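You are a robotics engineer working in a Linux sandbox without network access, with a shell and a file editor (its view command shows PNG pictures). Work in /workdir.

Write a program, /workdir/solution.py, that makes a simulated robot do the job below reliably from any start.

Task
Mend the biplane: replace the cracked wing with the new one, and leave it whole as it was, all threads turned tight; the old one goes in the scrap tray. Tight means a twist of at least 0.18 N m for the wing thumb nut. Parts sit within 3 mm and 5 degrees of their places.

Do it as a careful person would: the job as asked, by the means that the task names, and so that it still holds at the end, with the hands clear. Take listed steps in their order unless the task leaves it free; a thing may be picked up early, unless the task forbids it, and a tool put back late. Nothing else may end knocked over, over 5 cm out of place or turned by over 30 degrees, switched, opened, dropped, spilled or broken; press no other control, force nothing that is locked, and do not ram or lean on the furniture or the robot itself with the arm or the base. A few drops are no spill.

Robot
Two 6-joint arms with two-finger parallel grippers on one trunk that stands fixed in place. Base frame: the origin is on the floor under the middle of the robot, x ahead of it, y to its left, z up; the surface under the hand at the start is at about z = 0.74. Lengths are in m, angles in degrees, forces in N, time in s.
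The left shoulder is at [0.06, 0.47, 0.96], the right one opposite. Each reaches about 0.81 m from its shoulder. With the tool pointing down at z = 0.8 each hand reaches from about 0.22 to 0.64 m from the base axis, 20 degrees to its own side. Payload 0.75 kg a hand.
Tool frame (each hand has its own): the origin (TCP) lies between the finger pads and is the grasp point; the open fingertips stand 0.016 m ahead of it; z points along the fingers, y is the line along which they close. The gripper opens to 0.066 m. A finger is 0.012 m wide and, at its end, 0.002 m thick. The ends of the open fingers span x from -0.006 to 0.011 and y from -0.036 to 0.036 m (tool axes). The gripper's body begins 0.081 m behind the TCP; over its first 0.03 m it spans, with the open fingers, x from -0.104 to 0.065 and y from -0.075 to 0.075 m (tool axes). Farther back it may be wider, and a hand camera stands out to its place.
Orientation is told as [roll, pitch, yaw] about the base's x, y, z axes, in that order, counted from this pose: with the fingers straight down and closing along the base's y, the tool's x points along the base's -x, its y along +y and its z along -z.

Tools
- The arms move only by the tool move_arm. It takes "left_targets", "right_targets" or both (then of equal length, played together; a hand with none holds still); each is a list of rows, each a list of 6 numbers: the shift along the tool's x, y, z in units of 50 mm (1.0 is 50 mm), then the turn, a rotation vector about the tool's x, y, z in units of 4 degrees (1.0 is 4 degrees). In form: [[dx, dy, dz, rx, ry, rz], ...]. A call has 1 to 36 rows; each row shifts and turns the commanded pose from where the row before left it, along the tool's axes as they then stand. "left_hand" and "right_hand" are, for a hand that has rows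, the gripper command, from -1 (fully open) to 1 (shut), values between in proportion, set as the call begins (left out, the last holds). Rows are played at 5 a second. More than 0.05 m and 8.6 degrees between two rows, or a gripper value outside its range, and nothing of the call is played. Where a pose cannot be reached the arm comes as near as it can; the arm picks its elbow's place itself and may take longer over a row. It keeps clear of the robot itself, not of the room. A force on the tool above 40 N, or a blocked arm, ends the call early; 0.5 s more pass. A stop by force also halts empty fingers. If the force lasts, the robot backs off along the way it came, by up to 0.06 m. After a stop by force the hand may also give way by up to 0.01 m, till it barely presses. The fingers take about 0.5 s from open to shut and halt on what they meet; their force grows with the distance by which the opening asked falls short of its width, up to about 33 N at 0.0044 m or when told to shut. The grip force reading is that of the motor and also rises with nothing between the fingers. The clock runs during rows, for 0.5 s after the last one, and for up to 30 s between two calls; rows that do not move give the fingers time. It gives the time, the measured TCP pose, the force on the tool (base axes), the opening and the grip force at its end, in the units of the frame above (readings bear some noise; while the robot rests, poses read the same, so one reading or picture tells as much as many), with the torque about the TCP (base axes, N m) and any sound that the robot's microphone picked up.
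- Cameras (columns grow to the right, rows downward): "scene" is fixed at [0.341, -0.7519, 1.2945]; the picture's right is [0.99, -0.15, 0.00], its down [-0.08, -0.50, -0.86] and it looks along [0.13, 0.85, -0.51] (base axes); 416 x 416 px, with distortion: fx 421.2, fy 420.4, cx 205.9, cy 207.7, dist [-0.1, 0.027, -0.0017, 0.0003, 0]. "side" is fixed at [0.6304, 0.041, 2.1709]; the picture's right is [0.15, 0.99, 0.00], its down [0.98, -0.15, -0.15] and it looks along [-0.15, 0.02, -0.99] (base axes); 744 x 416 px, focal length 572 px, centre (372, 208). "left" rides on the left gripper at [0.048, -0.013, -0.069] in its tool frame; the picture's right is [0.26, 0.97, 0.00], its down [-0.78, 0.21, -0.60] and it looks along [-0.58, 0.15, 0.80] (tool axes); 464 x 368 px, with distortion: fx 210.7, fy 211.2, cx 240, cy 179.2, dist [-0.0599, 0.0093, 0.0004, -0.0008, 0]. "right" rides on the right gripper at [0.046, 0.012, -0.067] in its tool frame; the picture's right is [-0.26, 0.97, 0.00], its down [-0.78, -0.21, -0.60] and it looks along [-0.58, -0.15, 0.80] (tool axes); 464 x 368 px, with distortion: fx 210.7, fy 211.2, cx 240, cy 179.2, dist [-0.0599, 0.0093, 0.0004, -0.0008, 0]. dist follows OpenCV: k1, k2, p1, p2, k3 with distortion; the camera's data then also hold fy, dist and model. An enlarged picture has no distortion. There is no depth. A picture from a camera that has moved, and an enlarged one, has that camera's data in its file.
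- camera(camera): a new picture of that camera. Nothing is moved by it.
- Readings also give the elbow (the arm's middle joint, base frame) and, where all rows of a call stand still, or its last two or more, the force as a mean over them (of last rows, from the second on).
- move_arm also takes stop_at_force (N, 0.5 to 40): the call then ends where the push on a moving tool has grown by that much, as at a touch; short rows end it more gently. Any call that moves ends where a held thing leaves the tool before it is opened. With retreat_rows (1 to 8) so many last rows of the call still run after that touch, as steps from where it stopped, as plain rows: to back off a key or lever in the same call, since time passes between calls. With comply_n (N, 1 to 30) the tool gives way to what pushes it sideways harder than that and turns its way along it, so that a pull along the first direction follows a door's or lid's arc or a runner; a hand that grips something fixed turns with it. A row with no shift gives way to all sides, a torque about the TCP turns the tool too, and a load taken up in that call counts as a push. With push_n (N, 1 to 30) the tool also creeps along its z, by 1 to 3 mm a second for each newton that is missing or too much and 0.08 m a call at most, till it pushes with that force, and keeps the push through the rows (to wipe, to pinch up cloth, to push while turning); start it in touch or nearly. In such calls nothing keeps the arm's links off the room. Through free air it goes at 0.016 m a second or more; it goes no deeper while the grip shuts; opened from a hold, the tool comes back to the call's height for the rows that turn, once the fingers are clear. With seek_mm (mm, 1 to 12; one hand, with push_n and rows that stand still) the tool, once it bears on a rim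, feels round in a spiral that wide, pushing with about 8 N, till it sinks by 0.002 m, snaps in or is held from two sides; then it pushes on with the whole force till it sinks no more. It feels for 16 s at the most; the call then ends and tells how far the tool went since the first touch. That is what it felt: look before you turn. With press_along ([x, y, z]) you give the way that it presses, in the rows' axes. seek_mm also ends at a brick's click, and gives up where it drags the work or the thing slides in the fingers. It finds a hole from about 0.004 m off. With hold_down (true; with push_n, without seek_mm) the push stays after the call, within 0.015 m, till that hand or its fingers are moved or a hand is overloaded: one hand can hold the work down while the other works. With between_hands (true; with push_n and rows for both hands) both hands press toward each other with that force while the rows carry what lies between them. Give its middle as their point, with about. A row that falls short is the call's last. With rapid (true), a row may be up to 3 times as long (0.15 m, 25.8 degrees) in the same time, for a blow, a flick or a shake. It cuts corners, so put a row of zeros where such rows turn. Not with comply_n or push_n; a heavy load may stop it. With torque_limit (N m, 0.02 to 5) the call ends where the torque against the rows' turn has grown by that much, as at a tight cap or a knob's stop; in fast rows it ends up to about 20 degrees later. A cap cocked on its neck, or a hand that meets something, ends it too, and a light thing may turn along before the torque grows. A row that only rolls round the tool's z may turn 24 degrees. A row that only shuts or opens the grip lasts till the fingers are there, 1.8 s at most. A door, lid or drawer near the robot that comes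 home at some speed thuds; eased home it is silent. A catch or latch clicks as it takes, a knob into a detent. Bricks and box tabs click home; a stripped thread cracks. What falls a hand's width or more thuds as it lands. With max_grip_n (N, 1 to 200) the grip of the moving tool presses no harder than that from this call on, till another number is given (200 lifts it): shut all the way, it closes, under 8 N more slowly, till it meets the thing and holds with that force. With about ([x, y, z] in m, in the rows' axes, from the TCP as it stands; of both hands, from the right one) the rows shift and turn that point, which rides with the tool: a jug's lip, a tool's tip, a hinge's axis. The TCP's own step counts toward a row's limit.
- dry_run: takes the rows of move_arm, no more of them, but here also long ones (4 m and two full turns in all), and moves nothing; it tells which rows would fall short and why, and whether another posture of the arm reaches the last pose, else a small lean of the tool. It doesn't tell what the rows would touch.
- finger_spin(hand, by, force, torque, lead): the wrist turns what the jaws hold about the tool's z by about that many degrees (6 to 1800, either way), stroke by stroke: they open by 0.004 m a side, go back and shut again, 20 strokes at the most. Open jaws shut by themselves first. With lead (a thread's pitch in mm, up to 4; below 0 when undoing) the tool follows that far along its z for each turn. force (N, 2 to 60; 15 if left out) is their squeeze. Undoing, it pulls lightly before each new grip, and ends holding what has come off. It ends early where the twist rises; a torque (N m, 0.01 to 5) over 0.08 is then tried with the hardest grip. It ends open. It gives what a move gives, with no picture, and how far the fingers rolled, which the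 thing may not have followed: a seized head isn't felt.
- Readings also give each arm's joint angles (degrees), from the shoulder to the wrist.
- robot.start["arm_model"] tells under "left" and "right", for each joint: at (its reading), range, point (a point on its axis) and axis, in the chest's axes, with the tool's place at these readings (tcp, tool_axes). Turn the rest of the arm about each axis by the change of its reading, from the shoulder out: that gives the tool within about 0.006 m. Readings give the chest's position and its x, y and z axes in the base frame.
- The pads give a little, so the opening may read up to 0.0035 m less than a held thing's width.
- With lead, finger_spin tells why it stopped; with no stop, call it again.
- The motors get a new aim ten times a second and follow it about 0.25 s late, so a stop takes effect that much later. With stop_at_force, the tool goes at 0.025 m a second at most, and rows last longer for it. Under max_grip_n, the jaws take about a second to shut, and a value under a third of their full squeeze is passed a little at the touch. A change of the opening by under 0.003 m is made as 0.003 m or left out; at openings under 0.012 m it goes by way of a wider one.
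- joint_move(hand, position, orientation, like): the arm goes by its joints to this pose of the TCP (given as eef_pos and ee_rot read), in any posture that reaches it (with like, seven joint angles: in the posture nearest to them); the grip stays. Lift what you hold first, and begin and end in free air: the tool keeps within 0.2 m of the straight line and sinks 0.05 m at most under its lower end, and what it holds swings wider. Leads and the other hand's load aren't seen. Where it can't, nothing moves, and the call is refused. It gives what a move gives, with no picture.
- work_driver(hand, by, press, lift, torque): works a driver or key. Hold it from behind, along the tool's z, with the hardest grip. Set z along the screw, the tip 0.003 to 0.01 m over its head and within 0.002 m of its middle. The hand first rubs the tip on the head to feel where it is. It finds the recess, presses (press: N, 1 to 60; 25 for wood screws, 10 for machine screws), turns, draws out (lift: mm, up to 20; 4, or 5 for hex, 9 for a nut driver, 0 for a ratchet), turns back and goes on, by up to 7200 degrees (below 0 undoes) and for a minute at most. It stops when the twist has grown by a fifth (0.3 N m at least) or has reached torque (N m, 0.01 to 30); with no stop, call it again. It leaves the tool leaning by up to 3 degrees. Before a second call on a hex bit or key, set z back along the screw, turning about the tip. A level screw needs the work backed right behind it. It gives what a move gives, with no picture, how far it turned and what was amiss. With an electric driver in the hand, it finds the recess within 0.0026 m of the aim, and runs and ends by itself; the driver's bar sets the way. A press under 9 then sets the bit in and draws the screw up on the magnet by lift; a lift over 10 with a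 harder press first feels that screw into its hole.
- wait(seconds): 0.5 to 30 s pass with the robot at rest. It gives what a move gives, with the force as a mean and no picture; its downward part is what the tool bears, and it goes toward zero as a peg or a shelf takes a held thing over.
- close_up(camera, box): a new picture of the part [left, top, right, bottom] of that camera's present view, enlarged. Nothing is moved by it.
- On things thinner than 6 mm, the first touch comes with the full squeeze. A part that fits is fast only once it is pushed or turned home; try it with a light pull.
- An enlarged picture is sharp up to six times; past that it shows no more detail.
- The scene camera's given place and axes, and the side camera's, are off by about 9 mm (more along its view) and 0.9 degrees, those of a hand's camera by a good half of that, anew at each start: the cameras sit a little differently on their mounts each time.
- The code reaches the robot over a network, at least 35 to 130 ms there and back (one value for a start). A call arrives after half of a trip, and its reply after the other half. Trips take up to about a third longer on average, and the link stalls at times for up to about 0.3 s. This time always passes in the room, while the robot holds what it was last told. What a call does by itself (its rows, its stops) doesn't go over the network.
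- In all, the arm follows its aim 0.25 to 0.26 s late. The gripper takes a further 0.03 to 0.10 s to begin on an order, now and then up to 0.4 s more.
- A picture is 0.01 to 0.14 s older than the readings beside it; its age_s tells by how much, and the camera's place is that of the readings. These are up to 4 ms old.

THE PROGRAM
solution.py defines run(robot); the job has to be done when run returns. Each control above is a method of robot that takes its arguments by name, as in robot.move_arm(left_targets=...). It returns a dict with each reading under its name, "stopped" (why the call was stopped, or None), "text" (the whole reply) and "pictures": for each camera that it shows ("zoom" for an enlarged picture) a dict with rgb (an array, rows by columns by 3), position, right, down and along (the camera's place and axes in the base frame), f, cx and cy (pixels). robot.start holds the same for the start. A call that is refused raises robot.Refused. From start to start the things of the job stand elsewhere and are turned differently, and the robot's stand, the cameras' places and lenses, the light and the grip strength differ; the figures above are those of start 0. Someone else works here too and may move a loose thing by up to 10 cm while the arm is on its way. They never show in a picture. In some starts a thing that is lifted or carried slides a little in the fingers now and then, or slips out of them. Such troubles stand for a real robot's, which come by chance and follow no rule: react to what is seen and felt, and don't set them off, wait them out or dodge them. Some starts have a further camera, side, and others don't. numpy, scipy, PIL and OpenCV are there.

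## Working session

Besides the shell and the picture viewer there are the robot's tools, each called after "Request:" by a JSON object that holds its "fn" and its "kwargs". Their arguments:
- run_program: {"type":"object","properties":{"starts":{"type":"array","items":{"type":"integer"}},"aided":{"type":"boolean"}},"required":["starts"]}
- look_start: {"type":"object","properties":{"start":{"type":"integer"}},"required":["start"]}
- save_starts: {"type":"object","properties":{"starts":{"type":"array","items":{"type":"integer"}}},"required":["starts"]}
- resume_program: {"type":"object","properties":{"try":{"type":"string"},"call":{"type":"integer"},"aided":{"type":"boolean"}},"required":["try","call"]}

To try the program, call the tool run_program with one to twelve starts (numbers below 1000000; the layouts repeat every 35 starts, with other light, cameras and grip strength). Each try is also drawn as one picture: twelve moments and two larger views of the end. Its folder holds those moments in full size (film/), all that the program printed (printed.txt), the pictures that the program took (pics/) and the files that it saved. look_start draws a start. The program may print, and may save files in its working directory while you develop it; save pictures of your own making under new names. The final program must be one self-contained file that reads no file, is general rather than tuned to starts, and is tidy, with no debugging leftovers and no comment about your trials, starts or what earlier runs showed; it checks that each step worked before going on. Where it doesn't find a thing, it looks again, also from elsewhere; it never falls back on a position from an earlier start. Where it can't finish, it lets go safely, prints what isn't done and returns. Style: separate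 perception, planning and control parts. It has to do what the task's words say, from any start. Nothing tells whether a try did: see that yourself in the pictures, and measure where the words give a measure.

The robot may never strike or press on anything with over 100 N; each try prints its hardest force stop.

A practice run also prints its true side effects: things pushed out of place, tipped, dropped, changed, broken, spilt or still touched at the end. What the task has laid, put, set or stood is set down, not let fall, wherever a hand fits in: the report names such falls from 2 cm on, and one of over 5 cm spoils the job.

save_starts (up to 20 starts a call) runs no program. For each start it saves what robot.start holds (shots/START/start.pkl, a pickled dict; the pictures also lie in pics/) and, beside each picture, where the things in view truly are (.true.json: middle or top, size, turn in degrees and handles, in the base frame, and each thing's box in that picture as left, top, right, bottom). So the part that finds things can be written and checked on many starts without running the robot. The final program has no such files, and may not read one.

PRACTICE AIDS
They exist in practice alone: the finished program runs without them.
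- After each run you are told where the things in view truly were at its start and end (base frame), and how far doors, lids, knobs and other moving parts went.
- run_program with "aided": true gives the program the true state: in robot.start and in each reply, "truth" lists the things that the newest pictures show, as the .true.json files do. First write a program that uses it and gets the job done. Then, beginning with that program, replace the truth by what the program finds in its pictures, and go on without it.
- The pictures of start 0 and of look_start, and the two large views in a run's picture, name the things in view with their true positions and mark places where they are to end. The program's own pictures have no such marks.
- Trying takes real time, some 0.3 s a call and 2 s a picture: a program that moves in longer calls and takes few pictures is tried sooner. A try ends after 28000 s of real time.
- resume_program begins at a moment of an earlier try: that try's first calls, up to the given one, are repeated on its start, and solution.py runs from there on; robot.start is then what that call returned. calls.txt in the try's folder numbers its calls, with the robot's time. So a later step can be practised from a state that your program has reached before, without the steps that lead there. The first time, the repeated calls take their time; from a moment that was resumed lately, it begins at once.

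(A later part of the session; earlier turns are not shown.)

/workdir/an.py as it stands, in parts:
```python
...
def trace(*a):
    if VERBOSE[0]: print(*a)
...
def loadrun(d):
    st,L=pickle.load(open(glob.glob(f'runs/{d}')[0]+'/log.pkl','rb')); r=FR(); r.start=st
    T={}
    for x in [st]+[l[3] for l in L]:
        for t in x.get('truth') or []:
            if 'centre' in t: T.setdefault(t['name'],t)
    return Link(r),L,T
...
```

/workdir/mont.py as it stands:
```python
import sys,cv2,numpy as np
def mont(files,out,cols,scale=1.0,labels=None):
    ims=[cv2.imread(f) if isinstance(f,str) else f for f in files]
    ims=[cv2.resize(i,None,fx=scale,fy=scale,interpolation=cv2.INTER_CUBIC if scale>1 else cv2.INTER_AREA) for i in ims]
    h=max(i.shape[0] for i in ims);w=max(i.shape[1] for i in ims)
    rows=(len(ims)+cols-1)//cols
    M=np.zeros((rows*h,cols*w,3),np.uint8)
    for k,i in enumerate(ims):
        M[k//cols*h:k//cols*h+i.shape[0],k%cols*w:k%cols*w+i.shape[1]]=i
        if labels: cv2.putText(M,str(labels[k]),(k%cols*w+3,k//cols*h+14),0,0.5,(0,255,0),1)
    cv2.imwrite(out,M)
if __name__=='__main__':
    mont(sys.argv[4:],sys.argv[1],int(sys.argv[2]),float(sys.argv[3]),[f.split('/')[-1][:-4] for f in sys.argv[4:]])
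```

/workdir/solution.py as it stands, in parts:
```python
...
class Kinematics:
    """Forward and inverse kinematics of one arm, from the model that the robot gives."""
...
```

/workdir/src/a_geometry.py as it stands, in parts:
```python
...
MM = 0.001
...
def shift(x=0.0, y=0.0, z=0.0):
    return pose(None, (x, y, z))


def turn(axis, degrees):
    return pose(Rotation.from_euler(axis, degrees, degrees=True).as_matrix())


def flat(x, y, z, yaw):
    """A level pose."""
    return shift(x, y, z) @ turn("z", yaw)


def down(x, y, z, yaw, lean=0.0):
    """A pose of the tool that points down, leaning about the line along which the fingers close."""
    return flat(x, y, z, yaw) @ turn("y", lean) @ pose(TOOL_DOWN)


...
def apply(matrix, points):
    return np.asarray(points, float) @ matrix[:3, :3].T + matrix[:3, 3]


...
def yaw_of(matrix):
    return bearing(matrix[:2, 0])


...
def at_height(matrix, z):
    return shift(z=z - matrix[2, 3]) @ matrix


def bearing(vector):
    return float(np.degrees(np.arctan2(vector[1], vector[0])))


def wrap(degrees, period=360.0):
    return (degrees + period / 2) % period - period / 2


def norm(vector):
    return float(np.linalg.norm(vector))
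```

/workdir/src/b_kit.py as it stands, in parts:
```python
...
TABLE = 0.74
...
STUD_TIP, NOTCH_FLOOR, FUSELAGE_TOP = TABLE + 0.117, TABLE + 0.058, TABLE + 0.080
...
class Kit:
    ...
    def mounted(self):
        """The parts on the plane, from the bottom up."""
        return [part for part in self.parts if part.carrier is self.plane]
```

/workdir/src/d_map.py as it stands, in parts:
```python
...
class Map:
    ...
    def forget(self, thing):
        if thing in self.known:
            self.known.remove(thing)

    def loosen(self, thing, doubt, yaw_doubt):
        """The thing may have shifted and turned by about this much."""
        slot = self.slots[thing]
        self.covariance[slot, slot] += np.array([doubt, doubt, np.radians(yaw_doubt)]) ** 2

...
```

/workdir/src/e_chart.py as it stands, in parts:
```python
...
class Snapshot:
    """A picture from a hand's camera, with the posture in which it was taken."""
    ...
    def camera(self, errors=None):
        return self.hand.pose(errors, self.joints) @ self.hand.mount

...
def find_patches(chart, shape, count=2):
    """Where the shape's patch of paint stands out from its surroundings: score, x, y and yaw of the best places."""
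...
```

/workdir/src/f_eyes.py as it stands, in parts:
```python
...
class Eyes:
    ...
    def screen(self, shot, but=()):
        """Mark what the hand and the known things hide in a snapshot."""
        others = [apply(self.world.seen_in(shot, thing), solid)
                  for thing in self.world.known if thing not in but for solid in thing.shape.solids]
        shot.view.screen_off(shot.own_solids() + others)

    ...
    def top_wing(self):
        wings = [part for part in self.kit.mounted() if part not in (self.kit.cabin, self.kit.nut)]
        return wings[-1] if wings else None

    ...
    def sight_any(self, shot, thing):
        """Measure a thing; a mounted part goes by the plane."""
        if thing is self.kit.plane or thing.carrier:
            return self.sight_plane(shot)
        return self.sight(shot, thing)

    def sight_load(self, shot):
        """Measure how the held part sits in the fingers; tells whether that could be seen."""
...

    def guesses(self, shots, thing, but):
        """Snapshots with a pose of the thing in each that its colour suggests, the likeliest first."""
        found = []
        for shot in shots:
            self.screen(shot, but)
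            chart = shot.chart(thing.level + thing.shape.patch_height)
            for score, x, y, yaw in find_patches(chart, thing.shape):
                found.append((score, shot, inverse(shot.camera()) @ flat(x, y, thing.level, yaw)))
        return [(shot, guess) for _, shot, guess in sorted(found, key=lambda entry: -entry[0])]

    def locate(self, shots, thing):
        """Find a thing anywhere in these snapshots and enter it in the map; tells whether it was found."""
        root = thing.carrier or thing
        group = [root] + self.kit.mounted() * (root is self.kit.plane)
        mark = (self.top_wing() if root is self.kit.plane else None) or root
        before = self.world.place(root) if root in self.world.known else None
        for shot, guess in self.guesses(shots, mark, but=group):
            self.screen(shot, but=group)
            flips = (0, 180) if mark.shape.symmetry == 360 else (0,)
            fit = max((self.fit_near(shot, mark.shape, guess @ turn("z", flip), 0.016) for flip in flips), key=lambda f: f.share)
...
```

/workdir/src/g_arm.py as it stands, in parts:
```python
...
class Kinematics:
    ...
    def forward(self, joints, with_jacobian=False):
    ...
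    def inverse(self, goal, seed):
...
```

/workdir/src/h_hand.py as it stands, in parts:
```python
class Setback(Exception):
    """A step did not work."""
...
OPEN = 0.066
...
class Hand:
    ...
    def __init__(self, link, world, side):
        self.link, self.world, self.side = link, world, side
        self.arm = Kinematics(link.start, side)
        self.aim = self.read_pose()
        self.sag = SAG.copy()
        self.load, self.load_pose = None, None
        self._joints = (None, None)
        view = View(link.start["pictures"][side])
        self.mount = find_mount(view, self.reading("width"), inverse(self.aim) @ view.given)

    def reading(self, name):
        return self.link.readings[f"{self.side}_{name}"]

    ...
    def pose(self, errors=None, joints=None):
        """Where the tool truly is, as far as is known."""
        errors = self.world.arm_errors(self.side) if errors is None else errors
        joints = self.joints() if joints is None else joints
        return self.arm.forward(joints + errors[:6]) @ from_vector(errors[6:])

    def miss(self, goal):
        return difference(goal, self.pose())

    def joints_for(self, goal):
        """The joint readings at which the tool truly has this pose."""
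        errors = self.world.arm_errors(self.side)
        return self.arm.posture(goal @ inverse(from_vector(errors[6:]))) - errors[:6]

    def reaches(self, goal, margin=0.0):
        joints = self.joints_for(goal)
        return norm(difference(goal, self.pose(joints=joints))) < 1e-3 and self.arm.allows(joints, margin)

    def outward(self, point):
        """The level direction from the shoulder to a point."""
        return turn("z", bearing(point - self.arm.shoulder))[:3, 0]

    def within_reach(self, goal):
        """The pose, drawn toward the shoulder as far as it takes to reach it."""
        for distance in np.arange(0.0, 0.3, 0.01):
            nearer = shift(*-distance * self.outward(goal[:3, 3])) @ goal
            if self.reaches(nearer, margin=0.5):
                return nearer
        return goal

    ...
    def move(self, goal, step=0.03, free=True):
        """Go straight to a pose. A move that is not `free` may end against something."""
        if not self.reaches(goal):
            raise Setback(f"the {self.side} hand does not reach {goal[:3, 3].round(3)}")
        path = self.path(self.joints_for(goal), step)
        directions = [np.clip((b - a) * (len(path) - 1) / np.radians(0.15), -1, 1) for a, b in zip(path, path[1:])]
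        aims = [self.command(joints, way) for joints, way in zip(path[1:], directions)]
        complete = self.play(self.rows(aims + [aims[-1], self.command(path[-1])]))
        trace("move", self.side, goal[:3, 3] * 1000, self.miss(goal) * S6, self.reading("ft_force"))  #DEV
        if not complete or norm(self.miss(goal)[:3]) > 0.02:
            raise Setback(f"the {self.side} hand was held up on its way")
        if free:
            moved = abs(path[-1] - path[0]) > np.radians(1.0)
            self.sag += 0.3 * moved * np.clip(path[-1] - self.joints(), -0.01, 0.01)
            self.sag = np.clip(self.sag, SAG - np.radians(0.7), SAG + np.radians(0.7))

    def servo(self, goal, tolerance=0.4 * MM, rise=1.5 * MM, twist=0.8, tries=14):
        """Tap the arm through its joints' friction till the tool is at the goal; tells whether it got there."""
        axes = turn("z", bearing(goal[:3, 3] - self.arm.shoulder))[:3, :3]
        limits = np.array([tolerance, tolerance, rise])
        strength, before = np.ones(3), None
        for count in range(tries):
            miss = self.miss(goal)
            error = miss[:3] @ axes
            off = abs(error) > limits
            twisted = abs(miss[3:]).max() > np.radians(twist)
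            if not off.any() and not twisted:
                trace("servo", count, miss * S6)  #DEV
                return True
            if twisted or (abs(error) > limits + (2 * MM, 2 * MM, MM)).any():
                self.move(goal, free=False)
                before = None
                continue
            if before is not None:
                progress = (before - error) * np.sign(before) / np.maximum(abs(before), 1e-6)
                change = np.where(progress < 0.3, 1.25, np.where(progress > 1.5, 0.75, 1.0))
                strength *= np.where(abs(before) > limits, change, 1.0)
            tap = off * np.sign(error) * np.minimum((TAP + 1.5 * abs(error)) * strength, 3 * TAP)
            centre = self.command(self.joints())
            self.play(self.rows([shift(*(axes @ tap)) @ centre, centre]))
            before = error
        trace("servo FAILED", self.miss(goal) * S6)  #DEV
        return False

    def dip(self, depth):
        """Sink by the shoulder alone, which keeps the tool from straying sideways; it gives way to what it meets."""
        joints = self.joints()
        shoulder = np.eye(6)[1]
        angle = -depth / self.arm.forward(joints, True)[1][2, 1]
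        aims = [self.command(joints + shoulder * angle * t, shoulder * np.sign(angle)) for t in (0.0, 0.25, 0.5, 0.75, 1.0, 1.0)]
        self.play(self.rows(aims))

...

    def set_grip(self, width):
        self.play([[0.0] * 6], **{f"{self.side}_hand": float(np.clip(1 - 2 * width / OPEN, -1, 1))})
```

View /workdir/start0/pics/000_side.png

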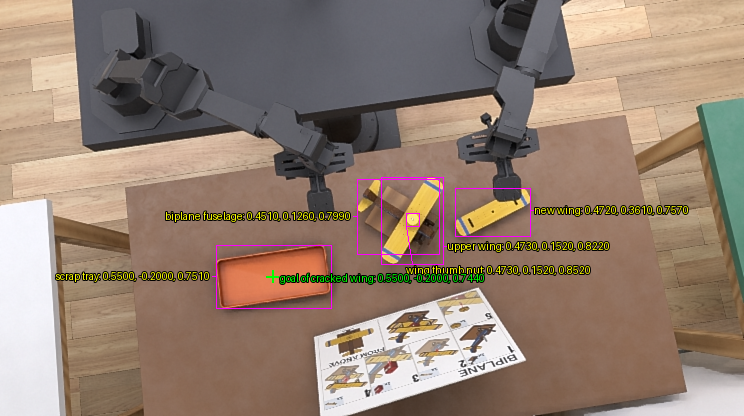

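```bash
cd /workdir && sed -n '/^def experiment/,$p' runs/016_start0/solution.py | cut -c1-260; cut -c1-200 runs/016_start0/out.txt | sed -n 6,60p; python3 - <<'E'
from an import *
link,L,T=loadrun('017_start35');k=Kinematics(link.start,'left');print(k.hand_length,k.shoulder,np.degrees(k.limits),k.points)
for n,t in T.items(): print(n,t)
E
```

```text
def experiment(robot):
    link=Link(robot);W=Map();h=Hand(link,W,'left');R=Hand(link,W,'right')
    U=truth('upper wing');W.put('plane',U)
    def at(x,y,z,yaw=0,pitch=0):
        P=W.place('plane',z); a=wrap(yaw_of(P),180)
        return flat(P[0,3],P[1,3],z,a)@down(x,y,0,yaw,pitch)
    def roll_at(z,q5):
        g=at(0,0,z); return g@turn('z',q5-np.degrees(h.joints_for(g)[5]))
    look=lambda w=False:sight(h,'plane',UPPER_WING_EDGES,.846,w)
    def park(x,y,z,yaw):
        p=h.pose();go(h,shift(z=.93-p[2,3])@p,'up',step=.01);link.picture('left');link.picture('scene')
        go(h,down(x,y,.93,yaw));go(h,down(x,y,z+.01,yaw));link.picture('left');go(h,down(x,y,z-.002,yaw),'down',step=.004);link.picture('left')
        h.set_grip(.066);link.picture('left');go(h,down(x,y,z+.05,yaw));link.picture('left');go(h,down(x,y,.93,yaw))
    go(h,at(0,0,.97))
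    go(h,at(0.0,0,.93));look(True)
    go(h,at(0.04,0,.92,-60));look()
    go(h,at(-0.0,0.03,.92,-60));look()
    go(h,roll_at(.89,160));look()
    go(h,roll_at(.866,160));look()
    for k in range(7):
        z=.8655+k*.0009
        if k: go(h,roll_at(z,160))
        sv(h,roll_at(z,160),tolerance=.0008)
        h.set_grip(0);q=h.joints();rest=325
        if k==0:
            h.press(q,18);h.roll(-30,rate=4);rest-=30;q[5]=h.joints()[5]
        h.press(q,6);h.roll(-rest);h.press(h.joints(),0)
        if k<6: h.set_grip(.045);h.roll(325)
    zn=h.pose()[2,3]-.852
    park(.33,.36,.74+zn,60);tt('wing thumb nut','upper wing')
    W.loosen('plane',.003)
    go(h,at(0,0,.92));look();go(h,at(.02,0,.87));look();link.picture('left',(190,60,310,156))
    g=at(.02,0,.852);go(h,g);sv(h,g,tolerance=.0008);look();h.set_grip(0);show(h,'grip');link.picture('left')
    park(.40,.56,.74+h.pose()[2,3]-.798,0);tt('upper wing','red cabin block')
    go(h,at(0,0,.92));link.picture('left');go(h,at(0,0,.88));link.picture('left');link.picture('left',(150,90,330,234))
    go(h,at(0,0,.88,-70));link.picture('left');link.picture('left',(150,90,330,234));go(h,at(0,0,.88))
    g=at(0.003,0,.840);go(h,g);sv(h,g,tolerance=.0008);link.picture('left');h.set_grip(0);show(h,'grip');link.picture('left')
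    park(.33,.44,.74+h.pose()[2,3]-.804,0);tt('cracked wing','red cabin block')
    go(h,at(0,0,.90));sight(h,'plane',LOWER_WING_EDGES,.804);go(h,at(.024,0,.84));sight(h,'plane',LOWER_WING_EDGES,.804)
    checkpoint('a',W,h,R)
    g=at(.024,0,.811);go(h,g);sv(h,g,tolerance=.0008);link.picture('left');h.set_grip(0);show(h,'grip');link.picture('left')
    for z in(.83,.85,.88): go(h,at(.024,0,z),step=.008);link.picture('left');tt('cracked wing','biplane fuselage')
    park(.55,.54,.74+.811-.798,0);tt('cracked wing','biplane fuselage')
    for a in((0,0,.9,0),(0,0,.87,0),(0.02,0,.88,0),(0,0,.88,-45),(0,0,.88,-90),(0,0,.88,-135),(0,0,.88,180),(0,0,.88,90),(-.04,0,.86,0)):
        go(h,shift(z=.03)@at(*a));go(h,at(*a));link.picture('left');link.picture('left',(150,70,330,214))
    checkpoint('b',W,h,R)
6 go  t 9.8 miss [-0.56 -1.74 -0.81 -0.09  0.22 -0.15] F [-2.0, 1.0, -2.0] w 0.0661  
  sight plane 188 228 inn [-1.37 -0.88 -0.69  0.81 -0.25 -0.01] chi 5.0 err [-0.01 -0.    0.04 -0.92  2.46 -1.63]
8 go  t 13.7 miss [ 1.71 -1.    1.26 -0.26 -0.16 -0.15] F [-1.2, 0.6, -2.2] w 0.0661  
  sight plane 140 159 inn [-0.55 -0.37  0.68 -0.75  0.3   0.02] chi 1.4 err [-0.03  0.01  0.09 -0.84  2.58 -1.68]
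10 go  t 15.1 miss [ 0.36 -0.65 -2.78  0.01  0.16  0.18] F [-8.2, 6.3, -1.7] w 0.0661  
  sight plane 128 160 inn [ 0.12 -0.03 -0.1  -0.17  0.07  0.11] chi 0.7 err [-0.02  0.    0.1  -0.85  2.6  -1.69]
12 servo  True 1 t 16.4 miss [-0.71  0.22  0.03 -0.    0.15 -0.07] sag [-0.02 -0.6   0.21  0.03 -0.34 -0.11]
21 go  t 32.0 miss [-0.09  0.43  1.31  0.1  -0.22  0.24] F [2.6, -2.0, -0.2] w 0.0445  
21 servo  True 0 t 32.0 miss [-0.09  0.43  1.31  0.1  -0.22  0.24] sag [-0.02 -0.6   0.21  0.03 -0.34 -0.11]
28 go  t 44.1 miss [ 0.21 -0.76  2.11  0.03 -0.08  0.03] F [-6.1, 3.6, -1.8] w 0.0452  
29 servo  True 1 t 45.1 miss [-0.4  -0.17  1.34  0.1   0.11  0.04] sag [-0.02 -0.6   0.21  0.03 -0.34 -0.11]
36 go  t 57.5 miss [-1.32  1.02  0.99  0.19  0.4   0.04] F [1.0, -2.9, -1.2] w 0.0448  
42 servo  True 6 t 63.3 miss [-0.81  0.02  0.65  0.03  0.23  0.13] sag [-0.02 -0.6   0.21  0.03 -0.18 -0.11]
49 go  t 75.4 miss [-0.63  0.11  0.02 -0.1   0.18  0.12] F [3.4, -2.4, -0.9] w 0.0448  
49 servo  True 0 t 75.4 miss [-0.63  0.11  0.02 -0.1   0.18  0.12] sag [-0.02 -0.6   0.21  0.03 -0.18 -0.11]
56 go  t 88.1 miss [-0.44  0.81 -0.57  0.    0.14  0.32] F [2.5, -2.1, -0.3] w 0.0448  
57 servo  True 1 t 89.0 miss [ 0.06 -0.5   1.07 -0.35  0.05  0.41] sag [-0.02 -0.6   0.21  0.03 -0.18 -0.11]
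64 go  t 101.2 miss [ 0.89  0.12  0.81  0.1  -0.22  0.23] F [-2.8, 2.5, -2.2] w 0.0445  
64 servo  True 0 t 101.2 miss [ 0.89  0.12  0.81  0.1  -0.22  0.23] sag [-0.02 -0.6   0.21  0.03 -0.18 -0.11]
69 go up t 110.1 miss [-0.35  0.24  1.38 -0.11 -0.04  0.07] F [-3.2, 2.4, -2.4] w 0.0266  
72 go  t 113.0 miss [-0.52  0.4  -1.81  0.52  0.8   0.16] F [2.3, -0.4, 0.0] w 0.0266  
73 go  t 115.2 miss [ 0.8   0.24 -1.24  0.29  0.06 -0.28] F [-3.2, 1.7, -1.7] w 0.0266  
75 go down t 117.0 miss [-0.67  0.61 -1.86  0.22  0.1  -0.27] F [-2.8, 0.7, 2.8] w 0.0266  
79 go  t 119.5 miss [-2.02  1.46 -0.69  0.34  0.59  0.15] F [2.5, -1.1, 0.1] w 0.0657  
81 go  t 121.5 miss [ 1.69 -0.4   0.31  0.37  0.31  0.06] F [-2.2, 0.8, -1.5] w 0.0657  
   truth [('wing thumb nut', [0.337, 0.356, 0.746], -179.0, 0), ('upper wing', [0.475, 0.152, 0.822], 141.0, 0)]
82 go  t 125.3 miss [ 1.02 -0.14  3.35 -0.63 -0.32  0.13] F [3.4, -1.6, -0.2] w 0.0657  
  sight plane 147 157 inn [-0.25 -0.57  0.52 -0.1   0.35  1.79] chi 1.7 err [-0.02  0.04  0.13 -0.8   2.69 -1.72]
84 go  t 126.7 miss [ 0.48 -0.77  2.45 -0.46 -0.56  0.09] F [-0.7, -0.3, -0.4] w 0.0657  
  sight plane 124 141 inn [-0.62  0.02 -0.39  0.1  -0.21  0.  ] chi 1.1 err [-0.01 -0.04  0.21 -0.8   2.61 -1.69]
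87 go  t 128.1 miss [ 0.43 -0.92 -1.72 -0.21 -0.25  0.02] F [-9.9, 7.1, -0.7] w 0.0657  
88 servo  True 1 t 129.0 miss [-0.87  0.08  0.76 -0.27 -0.33  0.02] sag [-0.05 -0.37  0.15  0.03 -0.17 -0.  ]
  sight plane 111 139 inn [-0.83 -0.   -0.04 -0.1  -0.2   0.09] chi 1.2 err [-0.01 -0.05  0.23 -0.82  2.55 -1.68]
90 grip t 130.6 [0.4876, 0.1343, 0.8514] [-0.6, -2.3, -36.6] F [11.1, -10.0, 2.2] T [0.23, 0.23, 0.02] w 0.0448 32.8 
92 go up t 133.3 miss [-0.83  0.41  6.18 -0.47 -0.4  -0.08] F [13.7, -10.1, 0.7] w 0.0448  
95 go  t 137.4 miss [ 1.56  1.63  2.18  1.04 -0.02 -0.33] F [-1.4, 0.5, -2.2] w 0.0448  
96 go  t 139.4 miss [-0.97  4.15 -1.5   0.8   0.32 -0.28] F [2.6, 0.7, 0.0] w 0.0448  
98 go down t 141.2 miss [ 0.03  4.31 -1.85  0.72  0.22 -0.27] F [-3.5, -0.8, 5.3] w 0.0448  
102 go  t 143.7 miss [-0.06  3.04  0.69  0.55  0.19  0.24] F [1.1, 0.4, 0.2] w 0.0657  
104 go  t 145.3 miss [1.26 2.42 1.35 0.32 0.36 0.25] F [-0.2, -0.4, -0.3] w 0.0657  
   truth [('upper wing', [0.391, 0.553, 0.764], -179.0, 0), ('red cabin block', [0.474, 0.153, 0.822], 142.0, 0)]
105 go  t 149.1 miss [ 2.31 -1.4   0.26 -0.65  0.19  0.24] F [-3.1, 1.7, -0.1] w 0.0657  
107 go  t 150.6 miss [-0.37 -1.19  2.01 -0.79  0.16  0.02] F [-0.2, -1.3, -0.9] w 0.0657  
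110 go  t 153.7 miss [-1.39 -0.41  2.6  -0.58  0.4   0.  ] F [2.5, -2.8, -0.2] w 0.0657  
113 go  t 156.9 miss [-0.94 -0.97  1.47 -0.43  0.27  0.23] F [-1.1, 0.7, -0.6] w 0.0657  
114 go  t 158.3 miss [-0.61 -2.13 -0.01 -0.69  0.21  0.39] F [-5.3, 3.6, 0.6] w 0.0657  
120 servo  True 6 t 164.7 miss [-0.32 -0.14  0.24 -0.44  0.4   0.3 ] sag [-0.02 -0.19 -0.22 -0.17 -0.11  0.01]
122 grip t 166.2 [0.4762, 0.1439, 0.8425] [0.1, -2.7, -36.9] F [-8.7, 7.5, -0.4] T [-0.2, -0.2, 0.0] w 0.0441 32.7 
124 go up t 169.0 miss [-1.36  1.18  4.97 -0.31 -0.02  0.11] F [-0.7, 0.4, -2.4] w 0.0441  
127 go  t 172.5 miss [-2.47  0.83 -3.49  0.51  0.88  0.2 ] F [0.4, 0.2, -0.5] w 0.0441  
128 go  t 174.5 miss [ 0.39  0.81 -0.57  0.13 -0.07  0.19] F [-2.7, 0.1, -2.3] w 0.0441  
130 go down t 176.3 miss [ 0.3   1.26 -1.28  0.05 -0.47  0.  ] F [-4.3, -0.2, -0.2] w 0.0437  
134 go  t 178.7 miss [-1.22  0.4  -0.73  0.21  0.45  0.13] F [-4.0, 1.1, -1.0] w 0.0657  
136 go  t 180.6 miss [-0.98  0.59 -0.17  0.21  0.48  0.19] F [-2.8, -0.1, -0.3] w 0.0657  
   truth [('cracked wing', [0.474, 0.153, 0.801], 142.0, 0), ('red cabin block', [0.333, 0.438, 0.758], -179.0, 0)]
0.1997260373611813 [0.06 0.47 0.96] [[-175.  175.]
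 [-104.   70.]
 [   2.  178.]
 [-175.  175.]
 [-105.  126.]
 [-175.  175.]] [[0.06 0.47 0.91]
 [0.06 0.47 0.96]
 [0.12 0.43 1.26]
 [0.29 0.32 1.26]
 [0.37 0.26 1.26]
 [0.37 0.26 1.16]]
biplane fuselage {'name': 'biplane fuselage', 'centre': [0.451, 0.126, 0.799], 'size': [0.11, 0.196, 0.117], 'yaw': 140.0, 'tilt': 0, 'foot_top_z': [0.74, 0.857]}
new wing {'name': 'new wing', 'centre': [0.472, 0.361, 0.757], 'size': [0.2, 0.046, 0.006], 'yaw': -72.0, 'tilt': 0, 'foot_top_z': [0.754, 0.76]}
red cabin block {'name': 'red cabin block', 'centre': [0.473, 0.152, 0.822], 'size': [0.024, 0.045, 0.036], 'yaw': 140.0, 'tilt': 0, 'foot_top_z': [0.804, 0.84]}
upper wing {'name': 'upper wing', 'centre': [0.473, 0.152, 0.822], 'size': [0.224, 0.046, 0.048], 'yaw': 140.0, 'tilt': 0, 'foot_top_z': [0.798, 0.846]}
wing thumb nut {'name': 'wing thumb nut', 'centre': [0.473, 0.152, 0.852], 'size': [0.028, 0.028, 0.013], 'yaw': 140.0, 'tilt': 0, 'foot_top_z': [0.846, 0.859]}
cracked wing {'name': 'cracked wing', 'centre': [0.473, 0.152, 0.801], 'size': [0.2, 0.046, 0.006], 'yaw': 140.0, 'tilt': 0, 'foot_top_z': [0.798, 0.804]}
scrap tray {'name': 'scrap tray', 'centre': [0.55, -0.2, 0.751], 'size': [0.27, 0.12, 0.022], 'yaw': -90.0, 'tilt': 0, 'foot_top_z': [0.74, 0.762]}
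wing rest {'name': 'wing rest', 'centre': [0.472, 0.361, 0.747], 'size': [0.11, 0.034, 0.014], 'yaw': -72.0, 'tilt': 0, 'foot_top_z': [0.74, 0.754]}
leaflet {'name': 'leaflet', 'centre': [0.776, 0.101, 0.873], 'size': [0.42, 0.193, 0.265], 'yaw': -82.0, 'tilt': 0, 'foot_top_z': [0.74, 1.005]}
```

```bash
cd /workdir && cat > src/i_plan.py <<'E'
# =============================================================================
# Planning: grasps, and room on the table
# =============================================================================

FINGERTIP = 16 * MM
TRANSIT = TABLE + 0.19
EASY_REACH = 0.548


def lattice(x, y, z):
    """Points, in metres, that cover a level rectangle given in millimetres."""
    xs, ys = (np.linspace(low, high, int((high - low) / 20) + 2) for low, high in (x, y))
    return np.array([(a, b, z) for a in xs for b in ys]) * MM


def underside(part):
    corners = np.vstack(part.shape.solids) / MM
    return lattice(*zip(corners.min(0)[:2], corners.max(0)[:2]), corners[:, 2].min())


FINGERTIPS = lattice((-6, 11), (-38, 38), 16)
HAND_POINTS = np.vstack([FINGERTIPS, lattice((-25, 20), (-62, 62), -8), lattice((-104, 70), (-75, 75), -58)])


def grasp(part, flip=0.0, lean=0.0):
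    """The tool's pose in a part's frame, with the fingertips kept off the table."""
    depth = min(FINGERTIP - part.rise, part.level - TABLE - MM) - 6 * MM * abs(np.sin(np.radians(lean)))
    return turn("z", flip) @ down(part.aside, 0, -depth, 0, lean) @ shift(z=-FINGERTIP)


def turns_of(shape):
    return np.arange(0.0, 360.0, min(shape.symmetry, 180.0))


class Room:
    """What stands on the table, and the spots that are kept for parts."""

    LEVELS = np.array([0.0, 0.031, 0.05, 0.12])

    def __init__(self, world, heights):
        self.world, self.heights, self.spots = world, heights, {}

    @staticmethod
    def mark(heights, corners):
        cells = np.rint((corners[:, :2] - CELLS[0, 0]) / CELL).astype(np.int32)
        covered = np.zeros(heights.shape, np.uint8)
        cv2.fillConvexPoly(covered, cv2.convexHull(np.ascontiguousarray(cells[:, ::-1])), 1)
        np.maximum(heights, covered * (corners[:, 2].max() - TABLE), out=heights)

    def distances(self, but=(), on_bare_table=False):
        """For each level, how far each cell is from anything that stands higher."""
        heights = self.heights * (on_bare_table | (self.heights > self.LEVELS[-1]))
        places = {thing: self.world.place(thing) for thing in self.world.known}
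        for thing, place in list(places.items()) + list(self.spots.items()) * on_bare_table:
            if thing not in but:
                for solid in thing.shape.solids:
                    self.mark(heights, apply(place, solid))
                if on_bare_table and isinstance(thing, Part) and not thing.carrier:
                    self.mark(heights, apply(place, lattice((-45, 45), (-45, 45), 0)))
        return CELL * np.array([cv2.distanceTransform((heights <= level).astype(np.uint8), cv2.DIST_L2, 5) for level in self.LEVELS])

    def clearance(self, distances, points):
        cells = np.clip(np.rint((points[..., :2] - CELLS[0, 0]) / CELL).astype(int), 0, np.array(CELLS.shape[:2]) - 1)
        levels = np.maximum(np.searchsorted(self.LEVELS, points[..., 2] - TABLE - 5 * MM) - 1, 0)
        return distances[levels, cells[..., 0], cells[..., 1]].min(-1)

    def comfort(self, hand, tool, distances, lift=0.0):
        """How well a hand can work at this pose, and rise from it; the more the better."""
        if not (hand.reaches(tool, margin=1.0) and hand.reaches(shift(z=lift) @ tool, margin=0.5)):
            return -np.inf
        roll = abs(np.degrees(hand.joints_for(tool)[5]))
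        stretch = hand.radius(tool[:3, 3] - hand.arm.hand_length * tool[:3, 2])
        room = min(self.clearance(distances, apply(tool, HAND_POINTS)), 0.02)
        return 10 * room - 3 * max(stretch - 0.52, 0) - 0.001 * max(roll - 90, 0) - 0.02 * max(roll - 160, 0)

    def best_tool(self, hand, tools, but, lift=0.0):
        distances = self.distances(but)
        scores = [self.comfort(hand, tool, distances, lift) for tool in tools]
        if max(scores) == -np.inf:
            raise Setback(f"the {hand.side} hand does not reach {tools[0][:3, 3].round(3)}")
        return int(np.argmax(scores))

    def choose_grasp(self, hand, part, seats):
        """The grasp that suits where the part is, and one of the poses that it is to have on the stud."""
        place = self.world.place(part)
        distances = self.distances(but=[thing for thing in self.world.known if thing is part or thing.carrier or thing is part.carrier])
        lift = TRANSIT - part.seat - part.rise
        for leans in ((0,), (12, -12, 24, -24)):
            options = [grasp(part, flip, lean) for flip in turns_of(part.shape) for lean in leans]
            scores = [self.comfort(hand, place @ option, distances, lift if part.carrier else 0.025)
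                      + max([self.comfort(hand, seat @ option, distances, lift) for seat in seats], default=0.0)
                      for option in options]
            if max(scores) > -np.inf:
                return options[int(np.argmax(scores))]
        raise Setback(f"the {part.name} is out of reach")

    def reserve(self, hand, part, near):
        """Keep a spot for a part where there is room for it and for the hand."""
        distances = self.distances(but=[part], on_bare_table=True)
        cells = CELLS[::2, ::2].reshape(-1, 2)
        cells = cells[distances[0, ::2, ::2].ravel() > 0.02]
        offsets = cells - hand.arm.shoulder[:2]
        radii, bearings = np.linalg.norm(offsets, axis=1), np.degrees(np.arctan2(offsets[:, 1], offsets[:, 0]))
        costs = 0.1 * np.maximum(abs(radii - 0.41) - 0.08, 0) + 0.02 * np.linalg.norm(cells - near[:2], axis=1)
        body = np.vstack([underside(part), apply(grasp(part), HAND_POINTS)])
        best_score, best = 0.0, None
        for yaw in np.arange(-180, 180, 15):
            place = flat(0, 0, TABLE + part.height, yaw)
            usable = np.flatnonzero((abs(radii - 0.41) < 0.13) & (abs(wrap(yaw - bearings)) < 95))
            points = apply(place, body) + np.pad(cells[usable], ((0, 0), (0, 1)))[:, None]
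            scores = np.minimum(self.clearance(distances, points), 0.04) - costs[usable]
            if len(usable) and scores.max() > best_score:
                best_score, best = scores.max(), shift(*cells[usable[np.argmax(scores)]]) @ place
        if best is None:
            raise Setback(f"there is no room on the table for the {part.name}")
        trace("spot", part.name, best[:3, 3] * 1000, round(yaw_of(best)), round(best_score, 3))  #DEV
        self.spots[part] = best


E
python3 - <<'E'
import re
p='src/h_hand.py';s=open(p).read()
s=s.replace('''    def outward(self, point):
''','''    def radius(self, point):
        return norm((point - self.arm.shoulder)[:2])

    def outward(self, point):
''')
s=s.replace('''    def servo(self''','''    def rise(self, height):
        if self.pose()[2, 3] < height - 0.01:
            self.move(self.within_reach(at_height(self.pose(), height)))

    def travel(self, goal, height):
        """Go to a pose, or as near as the arm reaches, by way of this height unless it is close by."""
        way = self.miss(goal)
        if norm(way[:2]) + 0.1 * norm(way[3:]) > 0.025:
            self.rise(height)
            if goal[2, 3] < height - 0.01:
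                self.move(self.within_reach(at_height(goal, height)), step=0.045)
        self.move(self.within_reach(goal))

    def servo(self''')
s=s.replace('''    def set_grip(self, width):
''','''    def grip(self, part, place):
        """Shut the fingers on a part that has this pose."""
        self.set_grip(0.0)
        if abs(self.reading("width") - part.width) > 4 * MM:
            self.set_grip(OPEN)
            raise Setback(f"the fingers did not close on the {part.name}")
        self.load, self.load_pose = part, inverse(self.pose()) @ place

    def let_go(self, width=OPEN):
        self.load = None
        self.set_grip(width)

    def set_grip(self, width):
''')
s=s.replace('''        self.link, self.world, self.side = link, world, side
        self.arm = Kinematics(link.start, side)
''','''        self.link, self.world, self.side = link, world, side
        self.arm = Kinematics(link.start, side)
        self.sign = np.sign(self.arm.shoulder[1])
''')
open(p,'w').write(s)
p='src/f_eyes.py';s=open(p).read()
s=s.replace('''    def guesses(self, shots, thing, but):
        """Snapshots with a pose of the thing in each that its colour suggests, the likeliest first."""
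        found = []
        for shot in shots:
            self.screen(shot, but)
            chart = shot.chart(thing.level + thing.shape.patch_height)
            for score, x, y, yaw in find_patches(chart, thing.shape):
                found.append((score, shot, inverse(shot.camera()) @ flat(x, y, thing.level, yaw)))
        return [(shot, guess) for _, shot, guess in sorted(found, key=lambda entry: -entry[0])]

    def locate(self, shots, thing):
        """Find a thing anywhere in these snapshots and enter it in the map; tells whether it was found."""
        root = thing.carrier or thing
        group = [root] + self.kit.mounted() * (root is self.kit.plane)
        mark = (self.top_wing() if root is self.kit.plane else None) or root
        before = self.world.place(root) if root in self.world.known else None
        for shot, guess in self.guesses(shots, mark, but=group):
            self.screen(shot, but=group)
''','''    def group(self, thing):
        """The loose thing that this is or is mounted on, all that moves with it, and what marks it from afar."""
        root = thing.carrier or thing
        if root is self.kit.plane:
            return root, [root] + self.kit.mounted(), self.top_wing() or root
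        return root, [root], root

    def guesses(self, shots, thing):
        """The places of a thing that its colour suggests, the likeliest first."""
        _, group, mark = self.group(thing)
        found = []
        for shot in shots:
            self.screen(shot, but=group)
            found += find_patches(shot.chart(mark.level + mark.shape.patch_height), mark.shape)
        return [flat(x, y, mark.level, yaw) for _, x, y, yaw in sorted(found, reverse=True)]

    def locate(self, shot, thing):
        """Find a thing anywhere in a snapshot and enter it in the map; tells whether it was found."""
        root, group, mark = self.group(thing)
        before = self.world.place(root) if root in self.world.known else None
        for guess in self.guesses([shot], thing):
            guess = inverse(shot.camera()) @ guess
            self.screen(shot, but=group)
''')
open(p,'w').write(s)
E
cat > src/j_scout.py <<'E'
# =============================================================================
# Control: looking round
# =============================================================================

LOOKOUT = TABLE + 0.33


class Lost(Setback):
    """A thing is not where it was last seen."""

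    def __init__(self, thing):
        super().__init__(f"the {thing.name} is not where it was last seen")
        self.thing = thing


class Scout:
    """Takes the hands' cameras to where they show what is looked for."""

    def __init__(self, hands, eyes):
        self.hands, self.eyes, self.world = hands, eyes, eyes.world

    def nearer_hand(self, place):
        return min(self.hands, key=lambda hand: hand.radius(place[:3, 3]))

    def lookout(self, hand, ahead, inward, lean):
        x, y, _ = hand.arm.shoulder
        return down(x + ahead, y - hand.sign * inward, LOOKOUT, 0.0, lean)

    def rest(self, hand):
        goal = self.lookout(hand, 0.24, 0.0, 0.0)
        if norm(hand.miss(goal)[:3]) > 0.03:
            hand.travel(goal, LOOKOUT)

    def clear_for(self, hand):
        for other in self.hands:
            if other is not hand:
                self.rest(other)

    def tour(self, hand):
        """Snapshots of the hand's half of the table."""
        self.clear_for(hand)
        shots = []
        for view in ((0.22, 0.37, 8), (0.25, 0.37, -22), (0.25, 0.0, -22), (0.22, 0.0, 8)):
            hand.travel(self.lookout(hand, *view), LOOKOUT)
            shots.append(Snapshot(hand))
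        return shots

    def look_over(self, hand, place, roll=0.0):
        self.clear_for(hand)
        x, y, z = place[:3, 3]
        height = min(z + 0.2, LOOKOUT)
        hand.travel(down(x, y, height, bearing(hand.outward(place[:3, 3])) + roll), height)
        return Snapshot(hand)

    def search(self, thing, shots, hand=None):
        """Look closely at each place where the snapshots suggest the thing; tells whether it was found."""
        tried = []
        for guess in self.eyes.guesses(shots, thing):
            if len(tried) < 4 and all(norm(guess[:2, 3] - place[:2, 3]) > 0.06 for place in tried):
                tried.append(guess)
                looker = hand or self.nearer_hand(guess)
                if any(self.eyes.locate(self.look_over(looker, guess, roll), thing) for roll in (0.0, 50.0 * looker.sign)):
                    return True
        return False

    def find(self, thing, hand):
        """Find a thing anew: round its last place first, then all over the table."""
        last = self.world.place(thing)
        for roll in (0.0, 70.0, -70.0):
            if self.eyes.locate(self.look_over(hand, last, roll), thing):
                return
        if not self.search(thing, self.tour(hand), hand):
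            raise Setback(f"the {thing.name} is nowhere to be seen")

    def check(self, hand, thing):
        """Measure a thing, and what the hand holds, from where the hand is."""
        shot = Snapshot(hand)
        if hand.load:
            self.eyes.sight_load(shot)
        if not self.eyes.sight_any(shot, thing):
            raise Lost(thing)
        return shot


E
cat > src/k_work.py <<'E'
# =============================================================================
# Control: handling the parts
# =============================================================================

HOVER = 3 * MM
SEARCH_STEPS = 0.9 * MM * np.array([(0, 0), (0, 0), (1, 0), (-1, 0), (0, 1), (0, -1), (1.3, 1.3), (-1.3, -1.3), (-1.3, 1.3), (1.3, -1.3)])


class Handler:
    """Picks parts up, sets them down, and threads them on the stud."""

    def __init__(self, kit, scout, room):
        self.kit, self.scout, self.room = kit, scout, room
        self.eyes, self.world = scout.eyes, scout.world

    def seats(self, part):
        """The poses that a part may have on the stud."""
        plane, wing = self.world.place(self.kit.plane), self.eyes.top_wing()
        guide = self.world.place(wing) if wing and part is self.kit.upper_wing else plane
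        seat = flat(plane[0, 3], plane[1, 3], part.seat, yaw_of(guide) + 180 * (guide[:3, 0] @ plane[:3, 0] < 0))
        keeps_its_way = part in (self.kit.cabin, self.kit.upper_wing)
        return [seat] if keeps_its_way else [seat @ turn("z", yaw) for yaw in turns_of(part.shape)]

    def approach(self, hand, part, hold):
        """Bring the open hand to this pose in the part's frame, measuring on the way down."""
        self.scout.clear_for(hand)
        over = self.world.place(part) @ hold
        hand.travel(at_height(over, min(TRANSIT, over[2, 3] + 0.12)), TRANSIT)
        self.scout.check(hand, part)
        hand.travel(shift(z=0.025) @ self.world.place(part) @ hold, TRANSIT)
        self.scout.check(hand, part)
        goal = self.world.place(part) @ hold
        hand.move(goal, step=0.01, free=False)
        hand.servo(goal, tolerance=0.8 * MM, rise=MM, tries=6)

    def pick(self, hand, part, seats=()):
        self.approach(hand, part, self.room.choose_grasp(hand, part, seats))
        hand.grip(part, self.world.place(part))
        hand.load_pose = shift(y=-hand.load_pose[1, 3]) @ hand.load_pose
        carrier, part.carrier = part.carrier, None
        self.world.forget(part)
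        if carrier:
            self.world.loosen(carrier, 0.003, 3.0)
            hand.move(hand.within_reach(at_height(hand.pose(), TRANSIT)), step=0.008, free=False)
        else:
            hand.move(hand.within_reach(shift(z=0.02) @ hand.pose()), step=0.008, free=False)
        self.eyes.sight_load(Snapshot(hand))

    def put(self, hand, place, floor):
        """Set the held part down with its top at this pose, on a floor of this height."""
        part = hand.load
        hand.travel(shift(z=0.02) @ place @ inverse(hand.load_pose), TRANSIT)
        self.eyes.sight_load(Snapshot(hand))
        goal = place @ inverse(hand.load_pose)
        goal = shift(z=max(floor - apply(goal, FINGERTIPS)[:, 2].min(), 0.0)) @ goal
        hand.move(shift(z=-MM) @ goal, step=0.005, free=False)
        if hand.miss(goal)[2] < -6 * MM:
            raise Setback(f"something is in the way of the {part.name}")
        laid = hand.pose() @ hand.load_pose
        hand.let_go(part.width + 0.014)
        part.level = floor + part.height
        self.world.put(part, laid, 0.003, 3.0)
        hand.move(hand.within_reach(shift(z=0.04) @ hand.pose()))
        hand.set_grip(OPEN)

    def park(self, hand):
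        part = hand.load
        spots = [self.room.spots[part] @ turn("z", yaw) for yaw in turns_of(part.shape)]
        best = self.room.best_tool(hand, [spot @ inverse(hand.load_pose) for spot in spots], but=[part])
        self.put(hand, spots[best], TABLE)
        del self.room.spots[part]
        self.scout.check(hand, part)

    def height_of_load(self, hand):
        return (hand.pose() @ hand.load_pose)[2, 3]

    def sink_past(self, hand, which, level, depth):
        """Lower the held part till its top is `depth` under the level at which it may catch."""
        part = hand.load
        for step in SEARCH_STEPS:
            hand.move(at_height(self.seats(part)[which], level + HOVER + 2 * MM) @ inverse(hand.load_pose), step=0.01, free=False)
            self.scout.check(hand, self.kit.plane)
            contact = at_height(self.seats(part)[which], level) @ shift(*step) @ inverse(hand.load_pose)
            hand.servo(hand.before_dip(contact, HOVER), twist=0.5)
            probe(hand, part, "hover")  #DEV
            for push in (2 * MM, 5 * MM):
                hand.dip(self.height_of_load(hand) - (level - depth) + push)
                trace("dip", part.name, step * 1000, round((level - self.height_of_load(hand)) * 1000, 1), hand.reading("ft_force"))  #DEV
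                if self.height_of_load(hand) < level - depth:
                    probe(hand, part, "in")  #DEV
                    return
            probe(hand, part, "blocked")  #DEV
            self.world.loosen(self.kit.plane, 0.001, 1.0)
        raise Setback(f"the {part.name} does not go on")

    def thread_on(self, hand):
        """Get the hole of the held part over the stud's tip; tells which of its seats it is to take."""
        part, plane = hand.load, self.kit.plane
        self.scout.clear_for(hand)
        clear = STUD_TIP + part.height + 0.01
        tools = [at_height(seat, clear) @ inverse(hand.load_pose) for seat in self.seats(part)]
        which = self.room.best_tool(hand, tools, but=self.world.known)
        aside = shift(y=-0.06 * np.sign(hand.mount[1, 3]))
        hand.travel(tools[which] @ aside, TRANSIT)
        self.scout.check(hand, plane)
        hand.move(at_height(self.seats(part)[which], clear) @ inverse(hand.load_pose))
        self.scout.check(hand, plane)
        self.sink_past(hand, which, STUD_TIP + part.bore, 3 * MM)
        return which

    def mount(self, hand):
        part, plane = hand.load, self.kit.plane
        which = self.thread_on(hand)
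        seat = self.seats(part)[which]
        for depth in (2 * MM, 4 * MM):
            hand.move(shift(z=-depth) @ seat @ inverse(hand.load_pose), step=0.004, free=False)
            trace("seat", part.name, round((self.height_of_load(hand) - part.seat) * 1000, 1), hand.reading("ft_force"))  #DEV
            if self.height_of_load(hand) < part.seat + 1.5 * MM:
                break
        probe(hand, part, "seated")  #DEV
        hand.let_go()
        self.enter_mounted(part, seat)
        hand.move(hand.within_reach(shift(z=0.04) @ hand.pose()))
        self.scout.check(hand, part)
        probe(hand, part, "released")  #DEV

    def enter_mounted(self, part, seat):
        relative = inverse(self.world.place(self.kit.plane)) @ seat
        part.carrier, part.level = self.kit.plane, part.seat
        self.world.put(part, turn("z", yaw_of(relative)), 0.3 * MM, 2.0)
        self.world.loosen(self.kit.plane, 0.003, 3.0)


E
python3 - <<'E'
p='/workdir/src/h_hand.py';s=open(p).read()
s=s.replace('''    def dip(self, depth):
''','''    def before_dip(self, goal, depth):
        """The pose from which a dip of this depth ends at the goal."""
        joints = self.joints_for(goal)
        joints[1] += depth / self.arm.forward(joints, True)[1][2, 1]
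        return self.pose(joints=joints)

    def dip(self, depth):
''')
open(p,'w').write(s)
E
```

```text
(no output)
```

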